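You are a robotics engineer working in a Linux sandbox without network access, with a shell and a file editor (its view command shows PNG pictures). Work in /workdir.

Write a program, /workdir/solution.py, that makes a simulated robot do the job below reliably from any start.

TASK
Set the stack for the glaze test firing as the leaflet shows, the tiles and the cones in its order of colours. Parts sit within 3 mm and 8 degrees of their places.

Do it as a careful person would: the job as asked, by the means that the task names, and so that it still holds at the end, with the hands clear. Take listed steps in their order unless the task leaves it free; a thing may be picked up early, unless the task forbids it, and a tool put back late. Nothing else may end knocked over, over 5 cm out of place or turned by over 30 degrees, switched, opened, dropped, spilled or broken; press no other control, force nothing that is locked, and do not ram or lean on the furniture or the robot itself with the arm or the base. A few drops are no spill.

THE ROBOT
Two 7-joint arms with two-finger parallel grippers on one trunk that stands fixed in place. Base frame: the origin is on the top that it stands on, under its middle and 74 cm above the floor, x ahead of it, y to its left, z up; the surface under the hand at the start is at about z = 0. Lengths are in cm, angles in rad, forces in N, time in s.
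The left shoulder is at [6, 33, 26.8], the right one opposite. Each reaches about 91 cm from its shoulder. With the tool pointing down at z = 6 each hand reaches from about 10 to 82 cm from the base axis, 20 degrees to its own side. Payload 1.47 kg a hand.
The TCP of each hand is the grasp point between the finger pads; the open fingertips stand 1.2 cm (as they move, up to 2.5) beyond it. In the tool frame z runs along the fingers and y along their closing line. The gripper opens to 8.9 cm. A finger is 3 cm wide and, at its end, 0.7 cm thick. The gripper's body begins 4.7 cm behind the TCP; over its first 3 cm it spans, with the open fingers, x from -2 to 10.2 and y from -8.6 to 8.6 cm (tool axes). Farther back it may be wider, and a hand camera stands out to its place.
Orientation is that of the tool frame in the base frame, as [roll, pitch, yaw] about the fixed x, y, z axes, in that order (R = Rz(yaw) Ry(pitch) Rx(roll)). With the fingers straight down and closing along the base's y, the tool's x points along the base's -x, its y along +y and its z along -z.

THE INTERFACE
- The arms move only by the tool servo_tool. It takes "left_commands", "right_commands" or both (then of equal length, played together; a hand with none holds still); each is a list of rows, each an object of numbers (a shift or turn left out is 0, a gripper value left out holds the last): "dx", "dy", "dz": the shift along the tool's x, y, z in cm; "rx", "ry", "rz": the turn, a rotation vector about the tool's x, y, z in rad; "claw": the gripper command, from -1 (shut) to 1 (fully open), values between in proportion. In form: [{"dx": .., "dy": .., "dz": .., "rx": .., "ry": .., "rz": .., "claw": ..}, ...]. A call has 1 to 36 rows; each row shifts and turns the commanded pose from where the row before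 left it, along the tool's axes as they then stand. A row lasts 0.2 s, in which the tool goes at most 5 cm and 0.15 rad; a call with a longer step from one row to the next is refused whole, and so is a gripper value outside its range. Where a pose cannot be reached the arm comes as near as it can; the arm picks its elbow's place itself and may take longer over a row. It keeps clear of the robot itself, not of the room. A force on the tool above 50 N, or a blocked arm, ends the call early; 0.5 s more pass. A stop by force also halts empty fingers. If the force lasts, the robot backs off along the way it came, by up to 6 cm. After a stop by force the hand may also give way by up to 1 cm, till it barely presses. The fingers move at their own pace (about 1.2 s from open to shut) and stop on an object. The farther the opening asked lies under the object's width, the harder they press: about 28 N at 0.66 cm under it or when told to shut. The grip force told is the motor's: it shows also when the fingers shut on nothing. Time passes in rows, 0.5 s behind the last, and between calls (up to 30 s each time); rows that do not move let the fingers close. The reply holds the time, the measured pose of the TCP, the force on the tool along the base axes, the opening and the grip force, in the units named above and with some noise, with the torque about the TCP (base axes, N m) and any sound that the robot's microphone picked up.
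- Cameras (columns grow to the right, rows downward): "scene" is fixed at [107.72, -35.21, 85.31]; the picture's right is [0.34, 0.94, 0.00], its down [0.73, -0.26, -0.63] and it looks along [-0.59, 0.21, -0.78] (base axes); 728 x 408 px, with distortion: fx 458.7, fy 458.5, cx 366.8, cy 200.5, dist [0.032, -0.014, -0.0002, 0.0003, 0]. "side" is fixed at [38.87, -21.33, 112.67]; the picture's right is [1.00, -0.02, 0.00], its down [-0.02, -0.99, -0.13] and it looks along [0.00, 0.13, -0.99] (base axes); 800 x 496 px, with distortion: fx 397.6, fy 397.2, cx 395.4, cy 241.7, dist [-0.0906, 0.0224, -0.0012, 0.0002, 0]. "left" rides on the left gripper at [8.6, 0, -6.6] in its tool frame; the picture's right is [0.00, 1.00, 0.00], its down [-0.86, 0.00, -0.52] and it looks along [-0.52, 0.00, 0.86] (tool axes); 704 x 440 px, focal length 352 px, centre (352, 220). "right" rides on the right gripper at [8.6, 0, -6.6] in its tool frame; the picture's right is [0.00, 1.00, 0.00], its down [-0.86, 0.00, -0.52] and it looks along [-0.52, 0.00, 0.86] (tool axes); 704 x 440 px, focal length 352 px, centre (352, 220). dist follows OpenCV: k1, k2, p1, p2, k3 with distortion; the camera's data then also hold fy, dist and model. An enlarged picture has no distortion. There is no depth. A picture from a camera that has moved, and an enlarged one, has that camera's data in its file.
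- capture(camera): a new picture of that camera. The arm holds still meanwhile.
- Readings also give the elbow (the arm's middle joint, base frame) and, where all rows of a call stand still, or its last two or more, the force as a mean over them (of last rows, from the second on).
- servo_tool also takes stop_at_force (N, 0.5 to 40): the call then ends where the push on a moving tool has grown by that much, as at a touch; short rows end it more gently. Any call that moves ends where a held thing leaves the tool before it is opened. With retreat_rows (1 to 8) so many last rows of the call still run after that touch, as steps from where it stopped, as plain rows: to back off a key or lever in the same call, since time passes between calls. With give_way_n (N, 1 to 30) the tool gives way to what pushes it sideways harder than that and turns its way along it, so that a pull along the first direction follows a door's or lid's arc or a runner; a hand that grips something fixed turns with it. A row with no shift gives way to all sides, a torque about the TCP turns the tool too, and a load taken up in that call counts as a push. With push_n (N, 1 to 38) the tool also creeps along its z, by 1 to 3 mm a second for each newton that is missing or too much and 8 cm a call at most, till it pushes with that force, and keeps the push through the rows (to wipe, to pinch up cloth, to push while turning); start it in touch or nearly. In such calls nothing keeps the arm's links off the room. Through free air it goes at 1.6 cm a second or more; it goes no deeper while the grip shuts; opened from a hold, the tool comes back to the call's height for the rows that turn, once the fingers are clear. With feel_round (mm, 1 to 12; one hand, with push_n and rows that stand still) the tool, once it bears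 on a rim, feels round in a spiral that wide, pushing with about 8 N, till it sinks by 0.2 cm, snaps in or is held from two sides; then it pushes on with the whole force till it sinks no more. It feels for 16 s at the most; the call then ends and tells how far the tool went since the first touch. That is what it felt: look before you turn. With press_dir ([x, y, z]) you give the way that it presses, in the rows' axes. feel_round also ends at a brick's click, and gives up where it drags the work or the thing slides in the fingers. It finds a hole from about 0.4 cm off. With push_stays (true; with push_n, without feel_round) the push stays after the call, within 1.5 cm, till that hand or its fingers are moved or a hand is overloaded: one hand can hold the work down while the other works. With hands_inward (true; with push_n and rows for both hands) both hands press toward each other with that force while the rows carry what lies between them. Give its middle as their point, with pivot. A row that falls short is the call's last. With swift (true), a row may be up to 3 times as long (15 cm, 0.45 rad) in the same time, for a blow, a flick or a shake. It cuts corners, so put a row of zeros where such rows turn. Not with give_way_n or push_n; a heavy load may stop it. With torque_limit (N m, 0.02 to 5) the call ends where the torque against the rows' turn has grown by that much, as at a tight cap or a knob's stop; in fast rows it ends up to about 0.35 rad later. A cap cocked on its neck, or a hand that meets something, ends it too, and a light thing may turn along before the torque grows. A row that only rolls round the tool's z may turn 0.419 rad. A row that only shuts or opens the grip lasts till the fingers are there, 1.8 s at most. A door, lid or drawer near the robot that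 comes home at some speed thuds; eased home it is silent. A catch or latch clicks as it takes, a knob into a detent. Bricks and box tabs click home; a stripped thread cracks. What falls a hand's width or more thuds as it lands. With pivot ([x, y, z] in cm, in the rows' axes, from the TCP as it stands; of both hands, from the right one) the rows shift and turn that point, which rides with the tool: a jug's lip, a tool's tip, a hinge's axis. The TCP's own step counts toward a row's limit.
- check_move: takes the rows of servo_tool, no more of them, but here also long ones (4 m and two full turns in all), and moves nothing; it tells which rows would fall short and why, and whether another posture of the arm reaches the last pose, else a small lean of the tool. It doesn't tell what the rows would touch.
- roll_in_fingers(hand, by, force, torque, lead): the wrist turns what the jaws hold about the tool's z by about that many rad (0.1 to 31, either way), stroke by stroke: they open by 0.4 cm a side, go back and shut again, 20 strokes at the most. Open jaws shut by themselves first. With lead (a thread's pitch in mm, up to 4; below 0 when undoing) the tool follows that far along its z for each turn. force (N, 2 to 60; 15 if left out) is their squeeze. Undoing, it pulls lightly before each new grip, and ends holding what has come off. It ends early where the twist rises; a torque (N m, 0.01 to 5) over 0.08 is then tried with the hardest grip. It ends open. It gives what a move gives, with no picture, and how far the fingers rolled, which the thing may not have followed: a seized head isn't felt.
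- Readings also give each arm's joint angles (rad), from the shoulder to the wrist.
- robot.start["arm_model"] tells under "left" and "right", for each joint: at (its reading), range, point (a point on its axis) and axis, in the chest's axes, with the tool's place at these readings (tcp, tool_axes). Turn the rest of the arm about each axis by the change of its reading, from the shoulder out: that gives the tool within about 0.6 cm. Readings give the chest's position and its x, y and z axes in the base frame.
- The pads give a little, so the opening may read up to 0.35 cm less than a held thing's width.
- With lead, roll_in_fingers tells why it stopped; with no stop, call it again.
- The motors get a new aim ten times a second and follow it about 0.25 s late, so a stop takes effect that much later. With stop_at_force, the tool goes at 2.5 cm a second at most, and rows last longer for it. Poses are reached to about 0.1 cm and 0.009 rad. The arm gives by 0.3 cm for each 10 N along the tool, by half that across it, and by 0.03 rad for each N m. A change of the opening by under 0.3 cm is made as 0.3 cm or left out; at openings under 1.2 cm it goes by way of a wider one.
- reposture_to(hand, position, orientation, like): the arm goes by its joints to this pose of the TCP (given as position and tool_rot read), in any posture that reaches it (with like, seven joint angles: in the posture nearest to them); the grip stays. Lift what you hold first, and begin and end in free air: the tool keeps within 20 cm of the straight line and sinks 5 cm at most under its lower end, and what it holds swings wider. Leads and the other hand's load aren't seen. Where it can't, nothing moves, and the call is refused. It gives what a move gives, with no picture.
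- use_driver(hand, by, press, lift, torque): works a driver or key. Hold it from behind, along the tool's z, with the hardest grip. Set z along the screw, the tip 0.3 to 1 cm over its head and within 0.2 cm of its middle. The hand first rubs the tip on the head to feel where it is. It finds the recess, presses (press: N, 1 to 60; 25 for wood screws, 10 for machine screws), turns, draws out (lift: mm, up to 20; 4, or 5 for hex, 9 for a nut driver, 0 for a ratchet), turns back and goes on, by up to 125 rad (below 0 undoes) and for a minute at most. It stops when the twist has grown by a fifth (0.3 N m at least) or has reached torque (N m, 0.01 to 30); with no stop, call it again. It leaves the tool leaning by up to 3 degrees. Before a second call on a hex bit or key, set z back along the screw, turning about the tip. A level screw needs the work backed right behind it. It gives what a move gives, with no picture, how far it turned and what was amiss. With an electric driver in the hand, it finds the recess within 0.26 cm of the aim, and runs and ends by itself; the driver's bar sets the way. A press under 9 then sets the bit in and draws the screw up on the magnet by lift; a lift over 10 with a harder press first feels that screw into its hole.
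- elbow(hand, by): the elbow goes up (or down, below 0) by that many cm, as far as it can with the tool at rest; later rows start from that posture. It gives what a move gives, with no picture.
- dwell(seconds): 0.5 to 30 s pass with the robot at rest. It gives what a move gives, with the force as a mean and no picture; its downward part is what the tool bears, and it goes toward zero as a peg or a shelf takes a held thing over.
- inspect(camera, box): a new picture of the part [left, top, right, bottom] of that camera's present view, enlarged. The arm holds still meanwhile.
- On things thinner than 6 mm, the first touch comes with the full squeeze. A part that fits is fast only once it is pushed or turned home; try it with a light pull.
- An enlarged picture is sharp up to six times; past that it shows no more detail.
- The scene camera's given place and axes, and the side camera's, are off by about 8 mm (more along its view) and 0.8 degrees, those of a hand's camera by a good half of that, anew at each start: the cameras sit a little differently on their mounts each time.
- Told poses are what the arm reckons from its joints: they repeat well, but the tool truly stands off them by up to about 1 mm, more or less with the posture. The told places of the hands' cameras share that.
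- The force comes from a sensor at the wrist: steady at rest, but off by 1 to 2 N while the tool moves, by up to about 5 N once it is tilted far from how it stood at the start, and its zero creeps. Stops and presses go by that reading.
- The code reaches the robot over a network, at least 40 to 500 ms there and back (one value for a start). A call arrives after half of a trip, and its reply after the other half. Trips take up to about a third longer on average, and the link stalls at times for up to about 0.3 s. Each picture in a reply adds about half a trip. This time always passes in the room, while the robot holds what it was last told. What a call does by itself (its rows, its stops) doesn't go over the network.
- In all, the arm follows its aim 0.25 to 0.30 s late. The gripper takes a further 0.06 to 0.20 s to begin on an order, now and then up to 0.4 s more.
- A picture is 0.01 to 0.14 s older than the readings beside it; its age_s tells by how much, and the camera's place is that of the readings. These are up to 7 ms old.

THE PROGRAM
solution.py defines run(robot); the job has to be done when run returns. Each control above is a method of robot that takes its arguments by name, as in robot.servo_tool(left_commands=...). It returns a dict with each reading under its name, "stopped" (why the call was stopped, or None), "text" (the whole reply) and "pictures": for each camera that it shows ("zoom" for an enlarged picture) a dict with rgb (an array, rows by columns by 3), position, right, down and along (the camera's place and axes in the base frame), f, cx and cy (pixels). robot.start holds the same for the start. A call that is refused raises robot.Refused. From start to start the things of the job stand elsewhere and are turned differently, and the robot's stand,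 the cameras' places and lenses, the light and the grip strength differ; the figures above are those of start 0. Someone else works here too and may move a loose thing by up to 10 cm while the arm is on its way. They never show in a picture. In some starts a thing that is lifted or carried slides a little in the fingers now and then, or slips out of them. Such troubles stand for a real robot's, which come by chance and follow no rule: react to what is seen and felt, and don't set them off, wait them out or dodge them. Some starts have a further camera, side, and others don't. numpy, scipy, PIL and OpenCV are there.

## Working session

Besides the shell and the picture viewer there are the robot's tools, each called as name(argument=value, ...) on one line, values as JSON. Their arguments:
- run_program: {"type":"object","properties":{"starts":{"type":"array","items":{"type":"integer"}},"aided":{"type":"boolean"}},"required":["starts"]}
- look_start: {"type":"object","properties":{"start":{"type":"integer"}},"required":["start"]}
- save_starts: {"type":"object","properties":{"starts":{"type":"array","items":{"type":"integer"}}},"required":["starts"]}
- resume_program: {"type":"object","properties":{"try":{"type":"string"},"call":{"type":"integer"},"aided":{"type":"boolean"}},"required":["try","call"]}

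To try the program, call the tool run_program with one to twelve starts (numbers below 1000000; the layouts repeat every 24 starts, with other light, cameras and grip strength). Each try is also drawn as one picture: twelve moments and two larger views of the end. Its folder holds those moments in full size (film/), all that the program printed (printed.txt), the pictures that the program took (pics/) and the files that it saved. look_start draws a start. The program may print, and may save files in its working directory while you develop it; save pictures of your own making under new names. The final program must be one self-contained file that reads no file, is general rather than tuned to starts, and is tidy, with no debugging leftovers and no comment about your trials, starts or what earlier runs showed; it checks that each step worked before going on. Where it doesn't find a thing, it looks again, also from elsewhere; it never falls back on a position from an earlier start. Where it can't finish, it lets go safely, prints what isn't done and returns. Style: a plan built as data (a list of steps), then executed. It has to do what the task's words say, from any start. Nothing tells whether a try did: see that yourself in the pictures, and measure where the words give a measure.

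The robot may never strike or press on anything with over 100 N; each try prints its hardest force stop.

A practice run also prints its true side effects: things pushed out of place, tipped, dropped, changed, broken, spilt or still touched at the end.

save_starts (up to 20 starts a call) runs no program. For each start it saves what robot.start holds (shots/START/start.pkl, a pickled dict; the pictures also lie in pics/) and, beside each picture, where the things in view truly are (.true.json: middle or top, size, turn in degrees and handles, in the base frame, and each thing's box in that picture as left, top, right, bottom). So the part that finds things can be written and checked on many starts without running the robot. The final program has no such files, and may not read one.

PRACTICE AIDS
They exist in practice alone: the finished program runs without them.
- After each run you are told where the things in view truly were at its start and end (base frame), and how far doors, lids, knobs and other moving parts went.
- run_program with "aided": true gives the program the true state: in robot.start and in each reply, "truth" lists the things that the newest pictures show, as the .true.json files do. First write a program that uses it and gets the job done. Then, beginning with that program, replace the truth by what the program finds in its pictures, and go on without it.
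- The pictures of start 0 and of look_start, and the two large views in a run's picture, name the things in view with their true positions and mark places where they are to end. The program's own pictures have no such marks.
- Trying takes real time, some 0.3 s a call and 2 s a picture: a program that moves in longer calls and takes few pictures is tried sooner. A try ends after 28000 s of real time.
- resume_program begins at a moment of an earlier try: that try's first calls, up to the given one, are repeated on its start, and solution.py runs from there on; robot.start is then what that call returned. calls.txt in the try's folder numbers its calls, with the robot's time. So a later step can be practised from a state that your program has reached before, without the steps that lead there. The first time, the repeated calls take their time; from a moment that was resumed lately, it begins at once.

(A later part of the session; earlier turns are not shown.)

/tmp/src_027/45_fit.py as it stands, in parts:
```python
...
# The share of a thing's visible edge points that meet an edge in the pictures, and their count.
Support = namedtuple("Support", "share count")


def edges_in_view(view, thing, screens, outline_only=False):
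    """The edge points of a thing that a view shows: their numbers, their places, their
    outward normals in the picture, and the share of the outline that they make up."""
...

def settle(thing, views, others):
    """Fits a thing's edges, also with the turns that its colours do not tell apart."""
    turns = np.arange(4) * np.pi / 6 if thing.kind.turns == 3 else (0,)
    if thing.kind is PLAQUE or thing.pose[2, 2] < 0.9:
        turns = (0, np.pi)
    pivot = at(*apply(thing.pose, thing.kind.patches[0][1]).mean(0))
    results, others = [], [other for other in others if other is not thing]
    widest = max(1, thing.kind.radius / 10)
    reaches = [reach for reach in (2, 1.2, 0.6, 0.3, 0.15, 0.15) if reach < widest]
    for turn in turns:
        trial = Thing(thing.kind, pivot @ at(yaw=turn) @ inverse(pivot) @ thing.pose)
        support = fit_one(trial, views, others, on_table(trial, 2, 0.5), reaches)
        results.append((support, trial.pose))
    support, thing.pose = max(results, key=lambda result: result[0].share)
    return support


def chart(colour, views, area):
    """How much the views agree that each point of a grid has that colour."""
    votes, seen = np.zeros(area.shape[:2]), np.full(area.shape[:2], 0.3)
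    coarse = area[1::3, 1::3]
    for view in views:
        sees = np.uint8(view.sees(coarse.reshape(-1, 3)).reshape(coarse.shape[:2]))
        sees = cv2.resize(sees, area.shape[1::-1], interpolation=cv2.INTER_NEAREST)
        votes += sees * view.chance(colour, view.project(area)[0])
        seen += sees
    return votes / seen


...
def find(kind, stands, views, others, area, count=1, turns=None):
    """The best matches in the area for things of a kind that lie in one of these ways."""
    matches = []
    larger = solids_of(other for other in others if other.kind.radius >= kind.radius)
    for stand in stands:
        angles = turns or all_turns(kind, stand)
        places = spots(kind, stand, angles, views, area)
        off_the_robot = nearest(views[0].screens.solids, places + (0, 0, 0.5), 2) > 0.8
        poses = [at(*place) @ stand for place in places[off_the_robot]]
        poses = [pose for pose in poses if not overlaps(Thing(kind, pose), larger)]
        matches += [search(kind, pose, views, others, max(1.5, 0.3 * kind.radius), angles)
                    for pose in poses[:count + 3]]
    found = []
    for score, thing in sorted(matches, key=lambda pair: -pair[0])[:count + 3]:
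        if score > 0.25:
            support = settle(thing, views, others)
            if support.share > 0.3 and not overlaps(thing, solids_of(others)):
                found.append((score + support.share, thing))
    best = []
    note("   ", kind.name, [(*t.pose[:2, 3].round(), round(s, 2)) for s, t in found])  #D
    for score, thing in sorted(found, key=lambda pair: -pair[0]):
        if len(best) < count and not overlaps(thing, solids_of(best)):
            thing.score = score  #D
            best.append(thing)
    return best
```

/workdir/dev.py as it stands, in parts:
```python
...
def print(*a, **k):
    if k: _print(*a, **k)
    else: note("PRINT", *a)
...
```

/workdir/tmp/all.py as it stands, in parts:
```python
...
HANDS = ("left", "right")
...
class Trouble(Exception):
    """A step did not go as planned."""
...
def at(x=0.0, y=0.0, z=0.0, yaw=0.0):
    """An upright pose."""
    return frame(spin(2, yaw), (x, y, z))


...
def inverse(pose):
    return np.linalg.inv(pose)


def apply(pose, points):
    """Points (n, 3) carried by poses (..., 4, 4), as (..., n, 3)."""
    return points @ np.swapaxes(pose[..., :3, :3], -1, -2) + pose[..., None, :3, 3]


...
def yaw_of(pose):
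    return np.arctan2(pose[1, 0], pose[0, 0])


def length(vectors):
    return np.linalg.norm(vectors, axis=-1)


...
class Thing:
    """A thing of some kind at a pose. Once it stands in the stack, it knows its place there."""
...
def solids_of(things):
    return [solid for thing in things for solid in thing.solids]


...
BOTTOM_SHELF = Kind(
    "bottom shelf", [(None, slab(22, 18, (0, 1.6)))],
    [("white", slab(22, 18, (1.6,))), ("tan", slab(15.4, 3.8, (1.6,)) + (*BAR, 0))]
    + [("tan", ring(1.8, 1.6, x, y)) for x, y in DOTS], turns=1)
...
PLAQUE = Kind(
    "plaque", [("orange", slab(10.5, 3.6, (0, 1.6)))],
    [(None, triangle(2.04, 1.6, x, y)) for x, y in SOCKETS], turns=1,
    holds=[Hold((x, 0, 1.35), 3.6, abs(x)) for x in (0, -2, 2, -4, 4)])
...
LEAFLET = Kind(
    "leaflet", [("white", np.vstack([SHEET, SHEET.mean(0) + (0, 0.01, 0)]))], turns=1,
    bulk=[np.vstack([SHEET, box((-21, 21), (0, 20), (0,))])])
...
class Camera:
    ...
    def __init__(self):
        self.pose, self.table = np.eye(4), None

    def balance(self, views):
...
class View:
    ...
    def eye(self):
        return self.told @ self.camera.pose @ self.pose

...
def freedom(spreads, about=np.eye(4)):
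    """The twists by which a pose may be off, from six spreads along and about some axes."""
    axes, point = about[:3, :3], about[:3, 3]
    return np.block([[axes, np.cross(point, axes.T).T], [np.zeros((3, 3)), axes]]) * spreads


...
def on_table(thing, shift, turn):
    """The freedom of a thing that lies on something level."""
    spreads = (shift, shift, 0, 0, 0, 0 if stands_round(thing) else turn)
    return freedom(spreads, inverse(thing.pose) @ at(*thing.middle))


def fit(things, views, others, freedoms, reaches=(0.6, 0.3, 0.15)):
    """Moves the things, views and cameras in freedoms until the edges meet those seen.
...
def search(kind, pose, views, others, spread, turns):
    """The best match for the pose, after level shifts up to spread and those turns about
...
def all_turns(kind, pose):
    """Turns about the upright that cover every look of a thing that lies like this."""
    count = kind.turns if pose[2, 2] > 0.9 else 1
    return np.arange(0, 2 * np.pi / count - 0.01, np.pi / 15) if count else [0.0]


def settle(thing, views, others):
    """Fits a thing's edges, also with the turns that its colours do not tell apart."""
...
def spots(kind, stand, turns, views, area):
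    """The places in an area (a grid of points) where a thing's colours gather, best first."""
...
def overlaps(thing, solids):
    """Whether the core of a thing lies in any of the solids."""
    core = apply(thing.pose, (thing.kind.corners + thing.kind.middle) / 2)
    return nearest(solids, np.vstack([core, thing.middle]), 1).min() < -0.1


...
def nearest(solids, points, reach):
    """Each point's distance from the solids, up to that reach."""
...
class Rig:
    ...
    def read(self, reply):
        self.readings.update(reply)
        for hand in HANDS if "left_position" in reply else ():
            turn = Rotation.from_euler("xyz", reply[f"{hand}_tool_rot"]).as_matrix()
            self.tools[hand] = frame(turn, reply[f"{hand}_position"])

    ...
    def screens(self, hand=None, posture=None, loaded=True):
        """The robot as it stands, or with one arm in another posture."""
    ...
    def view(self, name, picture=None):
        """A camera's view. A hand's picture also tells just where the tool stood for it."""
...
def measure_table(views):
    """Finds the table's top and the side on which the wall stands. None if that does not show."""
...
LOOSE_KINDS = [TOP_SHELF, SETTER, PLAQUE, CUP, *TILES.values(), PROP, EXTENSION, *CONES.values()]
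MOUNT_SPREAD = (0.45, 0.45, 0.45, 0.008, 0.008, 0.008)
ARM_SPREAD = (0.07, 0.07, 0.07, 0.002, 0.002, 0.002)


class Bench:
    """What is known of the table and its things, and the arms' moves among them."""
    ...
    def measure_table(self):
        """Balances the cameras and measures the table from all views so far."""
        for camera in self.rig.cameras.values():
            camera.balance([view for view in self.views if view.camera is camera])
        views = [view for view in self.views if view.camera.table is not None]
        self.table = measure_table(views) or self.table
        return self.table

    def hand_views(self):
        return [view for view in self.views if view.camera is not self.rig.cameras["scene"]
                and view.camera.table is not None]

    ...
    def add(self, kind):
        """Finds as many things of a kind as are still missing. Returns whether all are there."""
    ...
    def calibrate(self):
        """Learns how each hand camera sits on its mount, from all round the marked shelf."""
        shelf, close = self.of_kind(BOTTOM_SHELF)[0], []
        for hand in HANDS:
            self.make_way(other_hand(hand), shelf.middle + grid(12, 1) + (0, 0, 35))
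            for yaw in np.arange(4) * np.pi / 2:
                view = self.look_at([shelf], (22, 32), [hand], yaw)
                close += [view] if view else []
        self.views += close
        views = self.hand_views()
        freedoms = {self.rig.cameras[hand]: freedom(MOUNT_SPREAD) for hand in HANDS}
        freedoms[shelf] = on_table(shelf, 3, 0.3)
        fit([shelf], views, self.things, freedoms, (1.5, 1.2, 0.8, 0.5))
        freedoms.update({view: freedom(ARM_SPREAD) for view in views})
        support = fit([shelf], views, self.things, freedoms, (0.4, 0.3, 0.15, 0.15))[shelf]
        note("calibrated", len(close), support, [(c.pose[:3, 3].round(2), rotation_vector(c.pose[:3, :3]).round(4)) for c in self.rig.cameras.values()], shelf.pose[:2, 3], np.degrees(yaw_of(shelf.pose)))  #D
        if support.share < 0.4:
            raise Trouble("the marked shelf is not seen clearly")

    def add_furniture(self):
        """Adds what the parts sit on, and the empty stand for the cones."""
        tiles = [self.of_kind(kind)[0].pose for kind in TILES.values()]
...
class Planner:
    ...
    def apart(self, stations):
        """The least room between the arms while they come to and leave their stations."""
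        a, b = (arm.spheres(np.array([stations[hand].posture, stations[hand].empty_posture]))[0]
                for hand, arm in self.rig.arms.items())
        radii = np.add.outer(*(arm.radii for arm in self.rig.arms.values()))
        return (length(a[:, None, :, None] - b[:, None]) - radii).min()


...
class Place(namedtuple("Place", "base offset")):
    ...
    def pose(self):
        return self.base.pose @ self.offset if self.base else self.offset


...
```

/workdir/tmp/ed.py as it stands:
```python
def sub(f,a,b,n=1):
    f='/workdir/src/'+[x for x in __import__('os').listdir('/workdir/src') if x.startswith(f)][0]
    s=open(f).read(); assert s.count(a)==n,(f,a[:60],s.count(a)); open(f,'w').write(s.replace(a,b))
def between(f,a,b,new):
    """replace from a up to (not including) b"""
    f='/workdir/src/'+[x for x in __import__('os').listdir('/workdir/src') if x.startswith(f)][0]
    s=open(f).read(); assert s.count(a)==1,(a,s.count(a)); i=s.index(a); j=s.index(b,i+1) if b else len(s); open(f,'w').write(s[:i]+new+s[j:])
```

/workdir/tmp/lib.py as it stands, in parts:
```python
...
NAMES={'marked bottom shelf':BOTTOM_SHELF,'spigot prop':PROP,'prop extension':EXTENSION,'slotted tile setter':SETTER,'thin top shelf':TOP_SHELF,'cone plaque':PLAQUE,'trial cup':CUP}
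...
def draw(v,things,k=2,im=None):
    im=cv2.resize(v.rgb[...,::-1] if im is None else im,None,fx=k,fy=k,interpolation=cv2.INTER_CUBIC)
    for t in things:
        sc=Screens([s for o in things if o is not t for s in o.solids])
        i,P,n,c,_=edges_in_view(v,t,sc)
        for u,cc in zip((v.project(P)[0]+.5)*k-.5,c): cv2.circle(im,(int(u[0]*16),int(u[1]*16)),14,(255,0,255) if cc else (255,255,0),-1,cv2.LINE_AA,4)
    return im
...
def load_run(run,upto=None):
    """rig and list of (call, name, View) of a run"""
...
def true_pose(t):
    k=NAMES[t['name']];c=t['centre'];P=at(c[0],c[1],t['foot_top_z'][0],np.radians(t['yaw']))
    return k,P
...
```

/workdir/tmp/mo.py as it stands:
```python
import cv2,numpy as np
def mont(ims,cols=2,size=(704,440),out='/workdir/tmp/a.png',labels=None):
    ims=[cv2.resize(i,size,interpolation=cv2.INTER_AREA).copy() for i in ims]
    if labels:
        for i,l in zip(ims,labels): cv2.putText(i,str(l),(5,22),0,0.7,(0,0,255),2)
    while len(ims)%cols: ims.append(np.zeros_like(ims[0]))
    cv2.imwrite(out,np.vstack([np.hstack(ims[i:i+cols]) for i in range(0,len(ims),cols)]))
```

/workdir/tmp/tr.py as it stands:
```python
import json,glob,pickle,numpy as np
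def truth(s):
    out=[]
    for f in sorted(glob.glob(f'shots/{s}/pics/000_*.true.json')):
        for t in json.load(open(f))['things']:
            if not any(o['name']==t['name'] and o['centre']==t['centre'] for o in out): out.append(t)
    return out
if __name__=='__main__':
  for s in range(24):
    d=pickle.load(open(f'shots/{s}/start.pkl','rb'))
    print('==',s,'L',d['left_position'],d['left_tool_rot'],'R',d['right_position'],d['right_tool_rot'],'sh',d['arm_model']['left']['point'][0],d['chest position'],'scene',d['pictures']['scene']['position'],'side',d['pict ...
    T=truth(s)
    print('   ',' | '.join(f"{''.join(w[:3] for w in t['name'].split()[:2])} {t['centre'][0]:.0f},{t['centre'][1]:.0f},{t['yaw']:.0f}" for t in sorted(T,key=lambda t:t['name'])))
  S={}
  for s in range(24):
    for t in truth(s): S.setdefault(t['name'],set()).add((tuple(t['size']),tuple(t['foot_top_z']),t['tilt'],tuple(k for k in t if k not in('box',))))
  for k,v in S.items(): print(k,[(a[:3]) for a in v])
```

```bash
cd /workdir && cat > tmp/t101.py <<'E'
from lib import *
import lib,re
lib.note=lambda *a: None
def settle2(t,V,others,reaches):
    cams={v.camera for v in V}
    fr={t:on_table(t,2,.5),**{c:freedom(MOUNT_SPREAD) for c in cams}}
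    s=fit([t],V,others,fr,reaches)[t]
    for c in cams: c.pose=np.eye(4)
    return s
for run in sys.argv[1:]:
    s=int(run.split('start')[1]);t0=time.time()
    L=open(f'/workdir/runs/{run}/log.txt').read()
    n=int(re.search(r'\[(\d+) [^\]]*\] add leaflet',L)[1])
    rig,vs=load_run(run,n); b=Bench(rig); b.views=[v for _,_,v in vs]; b.measure_table(); V=b.hand_views()
    out=[]
    for kind in (LEAFLET,BOTTOM_SHELF):
        area=b.table.area(0.5 if kind.radius<10 else 1.5)
        stand,ang=(kind.stands,all_turns(kind,kind.stands)) if kind is BOTTOM_SHELF else (at(yaw=yaw_of(b.table.edge)-np.pi/2),[-.14,0,.14])
        P=spots(kind,stand,ang,V,area); R=[]
        P=P[nearest(V[0].screens.solids,P+(0,0,.5),2)>.8]
        P=[p for p in P if not overlaps(Thing(kind,at(*p)@stand),solids_of(b.things))]
        for p in P[:4]:
            sc,t=search(kind,at(*p)@stand,V,b.things,max(1.5,.3*kind.radius),ang)
            t1=Thing(kind,t.pose.copy()); s1=settle(t1,V,b.things).share
            s2=settle2(t,V,b.things,[r for r in (2,1.2,.8,.6,.3,.15,.15) if r<max(1,kind.radius/10)]).share
            R.append((sc,s1,s2,t))
        R.sort(key=lambda r:-r[0]-r[2]); best=R[0][3]; b.things.append(best)
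        F=[r for r in R if length((r[3].pose-best.pose)[:2,3])>4]
        out+=[kind.name[:4],np.round(R[0][:3],2),'F',np.round(np.max([r[:3] for r in F],0),2) if F else None]
    tp=[true_pose(t)[1] for t in truth(s%24) if NAMES[t['name']] is BOTTOM_SHELF][0]
    print(run,*out,'err',round(length((tp-best.pose)[:2,3]),2),round(time.time()-t0),flush=True)
E
cd tmp; export OMP_NUM_THREADS=1
python t101.py 028_start104 028_start119 028_start110 027_start75 026_start64 026_start66 022_start39 021_start8 025_start60 028_start114 028_start103 > a.txt 2>&1 &
python t101.py 019_start12 019_start16 019_start19 018_start16 018_start17 018_start12 016_start8 016_start4 021_start30 025_start49 028_start106 > b.txt 2>&1; wait; cat a.txt b.txt
```

```text
Traceback (most recent call last):
  File "/workdir/tmp/t101.py", line 30, in <module>
    tp=[true_pose(t)[1] for t in truth(s%24) if NAMES[t['name']] is BOTTOM_SHELF][0]
       ~~~~~~~~~~~~~~~~~~~~~~~~~~~~~~~~~~~~~~~~~~~~~~~~~~~~~~~~~~~~~~~~~~~~~~~~~~^^^
IndexError: list index out of range
Traceback (most recent call last):
  File "/workdir/tmp/t101.py", line 30, in <module>
    tp=[true_pose(t)[1] for t in truth(s%24) if NAMES[t['name']] is BOTTOM_SHELF][0]
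       ~~~~~~~~~~~~~~~~~~~~~~~~~~~~~~~~~~~~~~~~~~~~~~~~~~~~~~~~~~~~~~~~~~~~~~~~~~^^^
IndexError: list index out of range
```

```bash
cd /workdir/tmp && python - <<'E'
s=open('t101.py').read()
s=s.replace("tp=[true_pose(t)[1] for t in truth(s%24) if NAMES[t['name']] is BOTTOM_SHELF][0]","tp=([true_pose(t)[1] for t in truth(s%24) if NAMES[t['name']] is BOTTOM_SHELF]+[at(z=0)])[0]")
open('t101.py','w').write(s)
E
cat tr.py; export OMP_NUM_THREADS=1
python t101.py 028_start104 028_start119 028_start110 027_start75 026_start64 026_start66 022_start39 021_start8 025_start60 028_start114 028_start103 > a.txt 2>&1 &
python t101.py 019_start12 019_start16 019_start19 018_start16 018_start17 018_start12 016_start8 016_start4 021_start30 025_start49 028_start106 > b.txt 2>&1; wait; cat a.txt b.txt
```

```text
import json,glob,pickle,numpy as np
def truth(s):
    out=[]
    for f in sorted(glob.glob(f'shots/{s}/pics/000_*.true.json')):
        for t in json.load(open(f))['things']:
            if not any(o['name']==t['name'] and o['centre']==t['centre'] for o in out): out.append(t)
    return out
if __name__=='__main__':
  for s in range(24):
    d=pickle.load(open(f'shots/{s}/start.pkl','rb'))
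    print('==',s,'L',d['left_position'],d['left_tool_rot'],'R',d['right_position'],d['right_tool_rot'],'sh',d['arm_model']['left']['point'][0],d['chest position'],'scene',d['pictures']['scene']['position'],'side',d['pictures']['side']['position'])
    T=truth(s)
    print('   ',' | '.join(f"{''.join(w[:3] for w in t['name'].split()[:2])} {t['centre'][0]:.0f},{t['centre'][1]:.0f},{t['yaw']:.0f}" for t in sorted(T,key=lambda t:t['name'])))
  S={}
  for s in range(24):
    for t in truth(s): S.setdefault(t['name'],set()).add((tuple(t['size']),tuple(t['foot_top_z']),t['tilt'],tuple(k for k in t if k not in('box',))))
  for k,v in S.items(): print(k,[(a[:3]) for a in v])
028_start104 leaf [0.4  0.32 0.97] F [0.21 0.16 0.18] bott [0.4  0.26 0.92] F [0.18 0.22 0.39] err 57.22 7
028_start119 leaf [0.55 0.49 0.92] F [0.24 0.25 0.38] bott [0.57 0.29 0.94] F [0.21 0.26 0.31] err 42.68 9
028_start110 leaf [0.28 0.52 0.98] F [0.14 0.24 0.41] bott [0.32 0.36 0.95] F [0.18 0.2  0.4 ] err 58.28 7
027_start75 leaf [0.56 0.58 0.97] F [0.14 0.17 0.35] bott [0.5  0.28 0.94] F [0.22 0.18 0.34] err 24.98 7
026_start64 leaf [0.41 0.55 0.95] F [0.14 0.21 0.33] bott [0.51 0.27 0.95] F [0.22 0.21 0.35] err 60.91 7
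026_start66 leaf [0.43 0.44 0.97] F [0.18 0.19 0.21] bott [0.46 0.34 0.92] F [0.08 0.17 0.17] err 52.96 9
022_start39 leaf [0.47 0.42 0.98] F [0.15 0.2  0.27] bott [0.51 0.28 0.91] F [0.13 0.16 0.31] err 33.8 10
021_start8 leaf [0.4  0.42 0.91] F [0.16 0.22 0.34] bott [0.3  0.29 0.57] F [0.22 0.3  0.38] err 56.75 9
025_start60 leaf [0.43 0.36 0.95] F [0.14 0.28 0.3 ] bott [0.5  0.34 0.93] F [0.14 0.18 0.18] err 35.16 6
028_start114 leaf [0.37 0.48 0.89] F [0.14 0.22 0.31] bott [0.52 0.39 0.9 ] F [0.17 0.22 0.32] err 53.01 10
028_start103 leaf [0.57 0.6  0.98] F [0.14 0.24 0.31] bott [0.56 0.36 0.92] F [0.17 0.17 0.21] err 25.97 7
019_start12 leaf [0.66 0.62 0.93] F [0.17 0.23 0.3 ] bott [0.57 0.3  0.9 ] F [0.28 0.19 0.35] err 35.2 7
019_start16 leaf [0.46 0.39 0.9 ] F [0.14 0.17 0.27] bott [0.42 0.27 0.9 ] F [0.12 0.14 0.14] err 60.81 10
019_start19 leaf [0.41 0.57 0.95] F [0.19 0.25 0.32] bott [0.55 0.27 0.92] F [0.22 0.26 0.37] err 49.72 6
018_start16 leaf [0.45 0.43 0.91] F [0.13 0.2  0.32] bott [0.42 0.25 0.9 ] F [0.12 0.13 0.22] err 60.82 9
018_start17 leaf [0.41 0.4  0.91] F [0.21 0.22 0.25] bott [0.57 0.4  0.89] F [0.19 0.14 0.29] err 34.3 7
018_start12 leaf [0.63 0.45 0.95] F [0.21 0.22 0.31] bott [0.54 0.28 0.92] F [0.23 0.21 0.32] err 35.19 6
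016_start8 leaf [0.39 0.4  0.93] F [0.14 0.26 0.3 ] bott [0.42 0.37 0.91] F [0.07 0.19 0.24] err 57.22 8
016_start4 leaf [0.4  0.47 0.94] F [0.18 0.21 0.36] bott [0.48 0.3  0.96] F [0.12 0.14 0.15] err 34.91 10
021_start30 leaf [0.33 0.46 0.97] F [0.2  0.23 0.3 ] bott [0.56 0.46 0.96] F [0.1  0.2  0.21] err 32.12 8
025_start49 leaf [0.79 0.69 0.95] F [0.18 0.18 0.26] bott [0.81 0.7  0.94] F [0.17 0.15 0.16] err 33.13 8
028_start106 leaf [0.43 0.45 0.96] F [0.18 0.24 0.31] bott [0.7  0.42 0.94] F [0.31 0.26 0.39] err 45.85 10
```

```bash
cd /workdir && cat src/30_parts.py | sed -n 1,151p; cat > tmp/t102.py <<'E'
from lib import *
import lib,re
run='021_start8'
L=open(f'/workdir/runs/{run}/log.txt').read()
n=int(re.search(r'\[(\d+) [^\]]*\] add leaflet',L)[1])
rig,vs=load_run(run,n); b=Bench(rig); b.views=[v for _,_,v in vs]; b.measure_table(); V=b.hand_views()
b.add(LEAFLET); kind=BOTTOM_SHELF
area=b.table.area(1.5); stand=kind.stands; ang=all_turns(kind,stand)
P=spots(kind,stand,ang,V,area); print(P[:6])
for p in P[:4]:
    sc,t=search(kind,at(*p)@stand,V,b.things,max(1.5,.3*kind.radius),ang); print(sc,t.pose[:3,3],np.degrees(yaw_of(t.pose)))
    if np.all(p==P[0]): best=t
mont([draw(v,[best]+b.things,1) for v in V[:8]])
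E
cd tmp; OMP_NUM_THREADS=1 python t102.py; grep "bottom shelf" ../runs/021_start8/log.txt | head -5
```

```text
# --------------------------------------------------------------------------- the things

# Points along the edges of convex patches: the edge's direction, its two faces, and the
# middle and colour of its patch.
Edges = namedtuple("Edges", "points lines faces middles colours")


def edges_of(patches):
    rows = []
    for colour, corners in patches:
        middle = corners.mean(0)
        if np.ptp(corners[:, 2]) == 0:
            corners = np.vstack([corners, middle - (0, 0, 0.002)])
        hull = ConvexHull(corners)
        spacing = max(0.25, np.ptp(corners, axis=0).max() / 40)
        for face, k in itertools.product(range(len(hull.simplices)), range(3)):
            faces = hull.equations[[face, hull.neighbors[face, k]]]
            if face < hull.neighbors[face, k] and faces[0, :3] @ faces[1, :3] < 0.9995:
                a, b = corners[np.delete(hull.simplices[face], k)]
                count = max(1, round(length(b - a) / spacing))
                rows += [(a + (b - a) * (n + 0.5) / count, (b - a) / length(b - a), faces, middle,
                          colour or "") for n in range(count)]
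    return Edges(*map(np.array, zip(*rows)))


# Where the jaws take a thing: a point between the pads, its width there along y, and how
# much worse this is than the best place.
Hold = namedtuple("Hold", "point width cost", defaults=[0])


class Kind:
    """The shape of a thing, with its origin in the middle of its foot.

    pieces and marks are (colour, corners), and bulk is what takes up room if the pieces do
    not. turns counts the turns about z that leave it the same (0: it is round); stands is its
    pose before the job, and falls are the turns (axis, angle) with which it may lie after a fall.
    """

    def __init__(self, name, pieces, marks=(), turns=2, holds=(), stands=at(), falls=(), count=1,
                 bulk=()):
        self.name, self.turns, self.holds = name, turns, holds
        self.stands, self.falls, self.count = stands, falls, count
        self.solids = [Solid(corners) for corners in bulk or [corners for _, corners in pieces]]
        self.edges = edges_of([*pieces, *marks])
        self.corners = np.vstack([corners for _, corners in pieces])
        self.height = self.corners[:, 2].max()
        self.middle = np.array([0, 0, self.height / 2])
        self.radius = length(self.corners - self.middle).max()
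        self.patches = [(colour, corners) for colour, corners in (*pieces, *marks) if colour]

    def skin(self):
        return skin(self.solids, max(1.2, self.radius / 6))


class Thing:
    """A thing of some kind at a pose. Once it stands in the stack, it knows its place there."""

    def __init__(self, kind, pose):
        self.kind, self.pose, self.place = kind, pose, None

    @property
    def middle(self):
        return self.pose[:3, :3] @ self.kind.middle + self.pose[:3, 3]

    @property
    def solids(self):
        return [solid.moved(self.pose) for solid in self.kind.solids]


def solids_of(things):
    return [solid for thing in things for solid in thing.solids]


def symmetries(kind, round_count=24):
    count = kind.turns or round_count
    return frame(spin(2, np.arange(count) * 2 * np.pi / count))


def aligned(kind, pose, like):
    """The pose, turned by that symmetry of the kind which brings it nearest to another pose."""
    poses = pose @ symmetries(kind, 360)
    return poses[gap(poses, like)[1].argmin()]


def resting_poses(kind):
    """The poses in which a thing may stand or lie on something level, over the origin."""
    poses = [kind.stands]
    for fall in kind.falls:
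        turn = frame(spin(*fall))
        poses.append(at(*-turn[:2, :3] @ kind.middle, -apply(turn, kind.corners)[:, 2].min()) @ turn)
    return poses


def triangle(side, z, x=0.0, y=0.0):
    return ring(side / np.sqrt(3), z, x, y, corners=3, start=np.pi / 2)


FLAT = (0, np.pi / 2)
BAR = (0.0, -0.2)
DOTS = [(0.0, 6.2), (-8.3, -6.2), (8.3, -6.2)]
SLOTS = [(-4.9, 0.0), (0.0, 0.0), (4.9, 0.0)]
SOCKETS = [(-3.2, -0.27), (0.0, -0.27), (3.2, -0.27)]

BOTTOM_SHELF = Kind(
    "bottom shelf", [(None, slab(22, 18, (0, 1.6)))],
    [("white", slab(22, 18, (1.6,))), ("tan", slab(15.4, 3.8, (1.6,)) + (*BAR, 0))]
    + [("tan", ring(1.8, 1.6, x, y)) for x, y in DOTS], turns=1)
TOP_SHELF = Kind(
    "top shelf", [(None, slab(20.5, 16, (0, 0.9)))], [("white", slab(20.5, 16, (0.9,)))],
    stands=at(z=2.8))
SETTER = Kind(
    "setter", [("cream", slab(15, 3.4, (0, 2)))],
    [(None, slab(3.7, 0.9, (2.0,), x)) for x, _ in SLOTS],
    holds=[Hold((x, 0, 1.45), 3.4, abs(x)) for x in (0, -2.5, 2.5, -5, 5)])
TILES = {colour: Kind(
    f"{colour} tile", [(colour, slab(3.55, 0.77, (2.15, 5.95))), (None, slab(3.55, 0.77, (0, 2.15)))],
    holds=[Hold((0, 0, 3.9), 0.8)], stands=at(z=0.6),
    falls=[FLAT, (0, 0), (0, 1.1), (0, 2.0), (1, np.pi / 2)]) for colour in ("red", "green", "blue")}
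PROP = Kind(
    "prop", [("cream", cylinder(1.5, 0, 5)), (None, cylinder(0.72, 5, 5.85))], turns=0,
    holds=[Hold((0, 0, 3.5), 3.0)], falls=[FLAT], count=3)
EXTENSION = Kind(
    "extension", [("tan", cylinder(1.5, 0, 2.8))], [(None, ring(0.78, 2.8))], turns=0,
    holds=[Hold((0, 0, 1.6), 3.0), Hold((0, 0, 2.2), 3.0, 4)], falls=[FLAT], count=3)
PLAQUE = Kind(
    "plaque", [("orange", slab(10.5, 3.6, (0, 1.6)))],
    [(None, triangle(2.04, 1.6, x, y)) for x, y in SOCKETS], turns=1,
    holds=[Hold((x, 0, 1.35), 3.6, abs(x)) for x in (0, -2, 2, -4, 4)])
CONES = {colour: Kind(
    f"{colour} cone", [(colour, np.vstack([triangle(1.8, 0), triangle(1.8, 2.5), triangle(0.7, 6)]))],
    turns=3, holds=[Hold((0, 0.26, 2.55), 1.56), Hold((0, 0.2, 3.7), 1.35, 25)],
    falls=[FLAT]) for colour in ("yellow", "pink", "grey")}
CUP = Kind(
    "cup", [("teal", np.vstack([ring(2.0, 0), ring(2.59, 0.94), ring(2.7, 5.5)]))],
    [(None, ring(2.28, 5.5))], turns=0, holds=[Hold((0, 0, 3.2), 5.4)], falls=[(0, 1.547)])
# How deep a part sinks into or onto the one that takes it.
SINKS = {EXTENSION: 0.85, **dict.fromkeys(TILES.values(), 1.4), **dict.fromkeys(CONES.values(), 1.1)}
RACK = Kind("tile rack", [("brown", slab(18, 4.5, (0, 1.9)))])
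CONE_STAND = Kind("cone stand", [("brown", slab(13, 3.8, (0, 2.3)))])
SHELF_REST = Kind("shelf rest", [("brown", slab(9.4, 10.2, (0, 2.8)))])
SHEET = np.array([(x, y, z) for x in (-21.05, 21.05) for y, z in ((0, 0.45), (15.05, 26.55))])
LEAFLET = Kind(
    "leaflet", [("white", np.vstack([SHEET, SHEET.mean(0) + (0, 0.01, 0)]))], turns=1,
    bulk=[np.vstack([SHEET, box((-21, 21), (0, 20), (0,))])])
# The sheet's axes from its top left corner, and where on it the tiles and cones are drawn.
SHEET_AXES = frame(spin(0, -2.094), SHEET[1])
DRAWN_TILES = [(24.4, 6.0), (26.0, 6.35), (27.6, 6.65)]
DRAWN_CONES = [(16.4, 23.3), (17.4, 23.45), (18.45, 23.6)]


table 90.0 [ -38. -128.] [45.  8.] [2216, 0, 0, 0]
    leaflet [(61.0, 24.0, 0.82), (61.0, 24.0, 0.81)]
add leaflet [(61.03, 23.59, 0.0, -0.2, 0.82)]
[[56.5 -4.   0. ]
 [59.5  3.5  0. ]
 [85.   5.   0. ]]
0.30035986903407247 [55.931 -2.861  0.   ] 72.0
0.14639883780869095 [56.368 -2.194  0.   ] 165.59999999999997
0.21703175510468412 [85.854  4.715  0.   ] -175.20000000000002
[21 t38 c17]     bottom shelf []
[21 t38 c17] add bottom shelf []
[36 t71 c26]     bottom shelf [(58.0, -4.0, 0.75)]
[36 t71 c26] add bottom shelf [(57.61, -3.51, 0.0, 73.5, 0.75)]
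[68 t152 c53]   refit bottom shelf 0.94 209 [ 0.02 -0.04] ERR[ 0.05 -0.01  0.  ] -0.5
```

View /workdir/tmp/a.png

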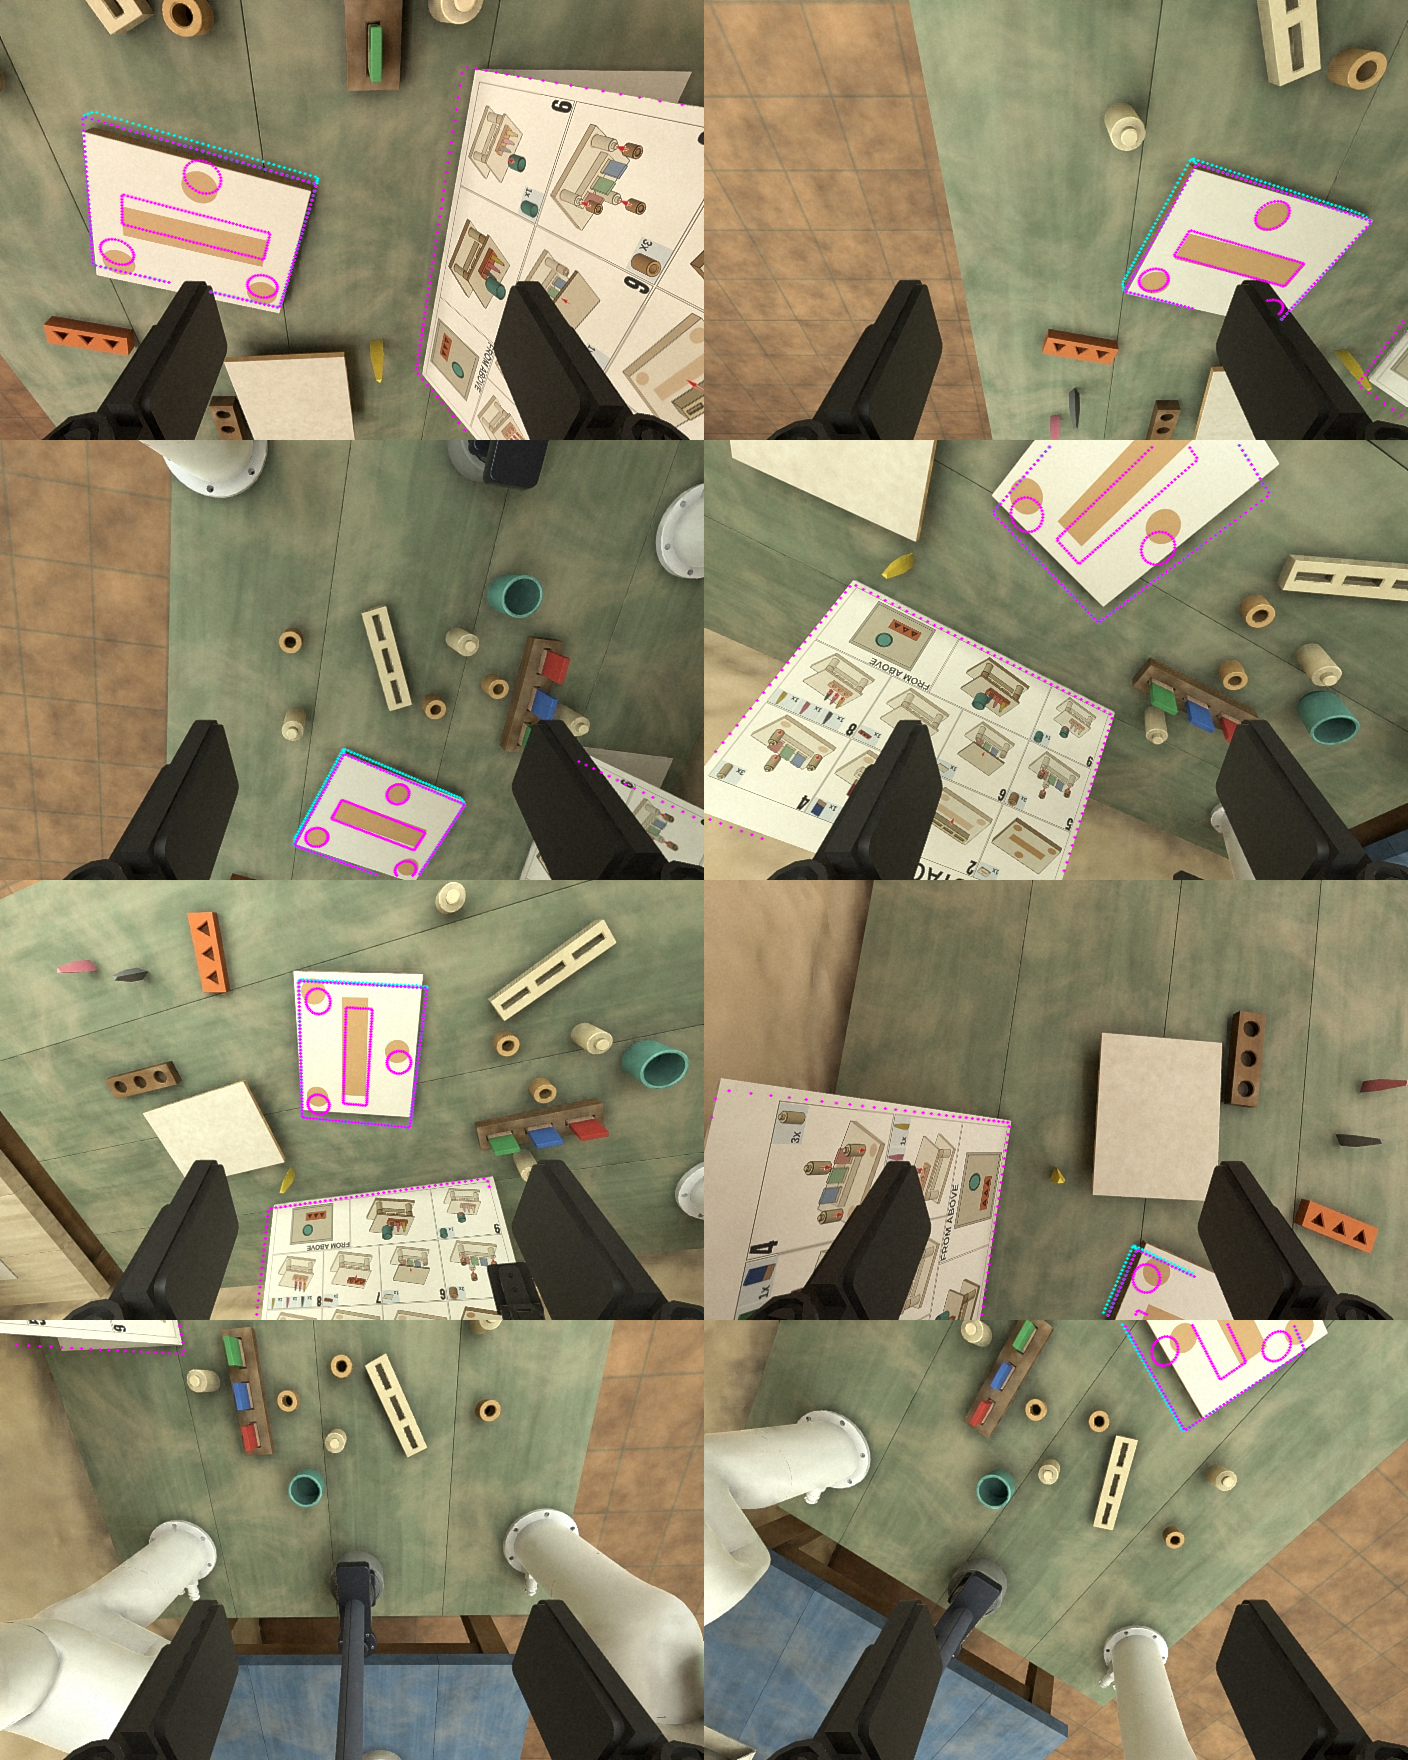

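```bash
cd /workdir && grep -n "settle(\|find(\|MOUNT_SPREAD" src/*.py | grep -v "def " ; cd tmp && python - <<'E'
from ed import *
sub('40','''        self.pose, self.table = np.eye(4), None
''','''        self.pose, self.table, self.calibrated = np.eye(4), None, False
''')
sub('70','''MOUNT_SPREAD = (0.45, 0.45, 0.45, 0.008, 0.008, 0.008)
ARM_SPREAD = (0.07, 0.07, 0.07, 0.002, 0.002, 0.002)
''','')
sub('45','''Support = namedtuple("Support", "share count")
''','''Support = namedtuple("Support", "share count")
# How far a hand camera may sit off its told place, and a hand off the arm's reckoning.
MOUNT_SPREAD = (0.45, 0.45, 0.45, 0.008, 0.008, 0.008)
ARM_SPREAD = (0.07, 0.07, 0.07, 0.002, 0.002, 0.002)
''')
between('45','def settle(','def chart(','''def loose_mounts(views):
    """The freedoms of those cameras of the views that are not calibrated yet."""
    return {view.camera: freedom(MOUNT_SPREAD) for view in views if not view.camera.calibrated}


def settle(thing, views, others):
    """Fits a thing's edges, also with the turns that its colours may not tell apart."""
    turns = np.arange(4) * np.pi / 6 if thing.kind.turns == 3 else (0,)
    if thing.kind in (PLAQUE, BOTTOM_SHELF) or thing.pose[2, 2] < 0.9:
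        turns = (0, np.pi)
    pivot = at(*apply(thing.pose, thing.kind.patches[0][1]).mean(0))
    results, others = [], [other for other in others if other is not thing]
    mounts = loose_mounts(views)
    widest = np.inf if mounts else max(1, thing.kind.radius / 10)
    reaches = [reach for reach in (3, 2, 1.2, 0.6, 0.3, 0.15, 0.15) if reach < widest]
    for turn in turns:
        trial = Thing(thing.kind, pivot @ at(yaw=turn) @ inverse(pivot) @ thing.pose)
        support = fit([trial], views, others, {trial: on_table(trial, 2, 0.5), **mounts}, reaches)
        results.append((support[trial], trial.pose))
        for camera in mounts:
            camera.pose = np.eye(4)
    support, thing.pose = max(results, key=lambda result: result[0].share)
    return support


''')
sub('45','''    found = []
    for score, thing in sorted(matches, key=lambda pair: -pair[0])[:count + 3]:
        if score > 0.25:
            support = settle(thing, views, others)
            if support.share > 0.3 and not''','''    found = []
    least_score, least_share = (0.15, 0.6) if loose_mounts(views) else (0.25, 0.3)
    for score, thing in sorted(matches, key=lambda pair: -pair[0])[:count + 3]:
        if score > least_score:
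            support = settle(thing, views, others)
            if support.share > least_share and not''')
sub('70','''        freedoms = {self.rig.cameras[hand]: freedom(MOUNT_SPREAD) for hand in HANDS}
        freedoms[shelf] = on_table(shelf, 3, 0.3)
        fit([shelf], views, self.things, freedoms, (1.5, 1.2, 0.8, 0.5))
''','''        freedoms = {shelf: on_table(shelf, 3, 0.3), **loose_mounts(views)}
        fit([shelf], views, self.things, freedoms, (3, 2, 1.2, 0.8, 0.5))
''')
sub('70','''            raise Trouble("the marked shelf is not seen clearly")
''','''            raise Trouble("the marked shelf is not seen clearly")
        for camera in self.rig.cameras.values():
            camera.calibrated = True
''')
E
cat ed.py; sed -n '/^def loose_mounts/,/^def chart/p' ../src/45_fit.py | tail -8; grep -n "cameras" ../src/*.py | grep -v "^../src/70"
```

```text
src/45_fit.py:262:            support = settle(thing, views, others)
src/70_bench.py:5:MOUNT_SPREAD = (0.45, 0.45, 0.45, 0.008, 0.008, 0.008)
src/70_bench.py:221:            found = find(kind, [stand], self.hand_views(), self.things, area, missing, turns)
src/70_bench.py:240:        matches = find(thing.kind, [at(*-thing.middle[:2]) @ thing.pose] * bool(thing.place)
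src/70_bench.py:244:            matches += [match for match in find(thing.kind, stands, views, self.things, area)
src/70_bench.py:251:            results += [(share - 0.12, leaning), (settle(match, views, self.things).share, match)]
src/70_bench.py:287:        freedoms = {self.rig.cameras[hand]: freedom(MOUNT_SPREAD) for hand in HANDS}
src/70_bench.py:300:        settle(rack, self.hand_views(), self.things)
src/70_bench.py:326:        settle(self.of_kind(LEAFLET)[0], self.hand_views(), self.things)
src/80_handler.py:45:        support, found = max(((settle(trial, views, others), trial) for trial in (found, unmoved)),
src/80_handler.py:51:            for rival in find(thing.kind, [stand], views, others, area):
src/80_handler.py:52:                better = settle(rival, views, others)
def sub(f,a,b,n=1):
    f='/workdir/src/'+[x for x in __import__('os').listdir('/workdir/src') if x.startswith(f)][0]
    s=open(f).read(); assert s.count(a)==n,(f,a[:60],s.count(a)); open(f,'w').write(s.replace(a,b))
def between(f,a,b,new):
    """replace from a up to (not including) b"""
    f='/workdir/src/'+[x for x in __import__('os').listdir('/workdir/src') if x.startswith(f)][0]
    s=open(f).read(); assert s.count(a)==1,(a,s.count(a)); i=s.index(a); j=s.index(b,i+1) if b else len(s); open(f,'w').write(s[:i]+new+s[j:])
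        results.append((support[trial], trial.pose))
        for camera in mounts:
            camera.pose = np.eye(4)
    support, thing.pose = max(results, key=lambda result: result[0].share)
    return support


def chart(colour, views, area):
../src/00_head.py:3:The hand cameras survey the table and are calibrated on the marked shelf. Each part is
../src/45_fit.py:96:    """Moves the things, views and cameras in freedoms until the edges meet those seen.
../src/45_fit.py:194:    """The freedoms of those cameras of the views that are not calibrated yet."""
../src/60_rig.py:4:    """The arms and cameras, with their latest readings and what each hand holds."""
../src/60_rig.py:11:        self.cameras = {name: Camera() for name in ("scene", *HANDS)}
../src/60_rig.py:58:        view = View(picture, self.cameras[name], self.screens(), self.screens(loaded=False))
../src/60_rig.py:68:        name = next(name for name, camera in self.cameras.items() if camera is view.camera)
../src/80_handler.py:185:    """Picks parts up and sets them down, guided by the hand cameras."""
```

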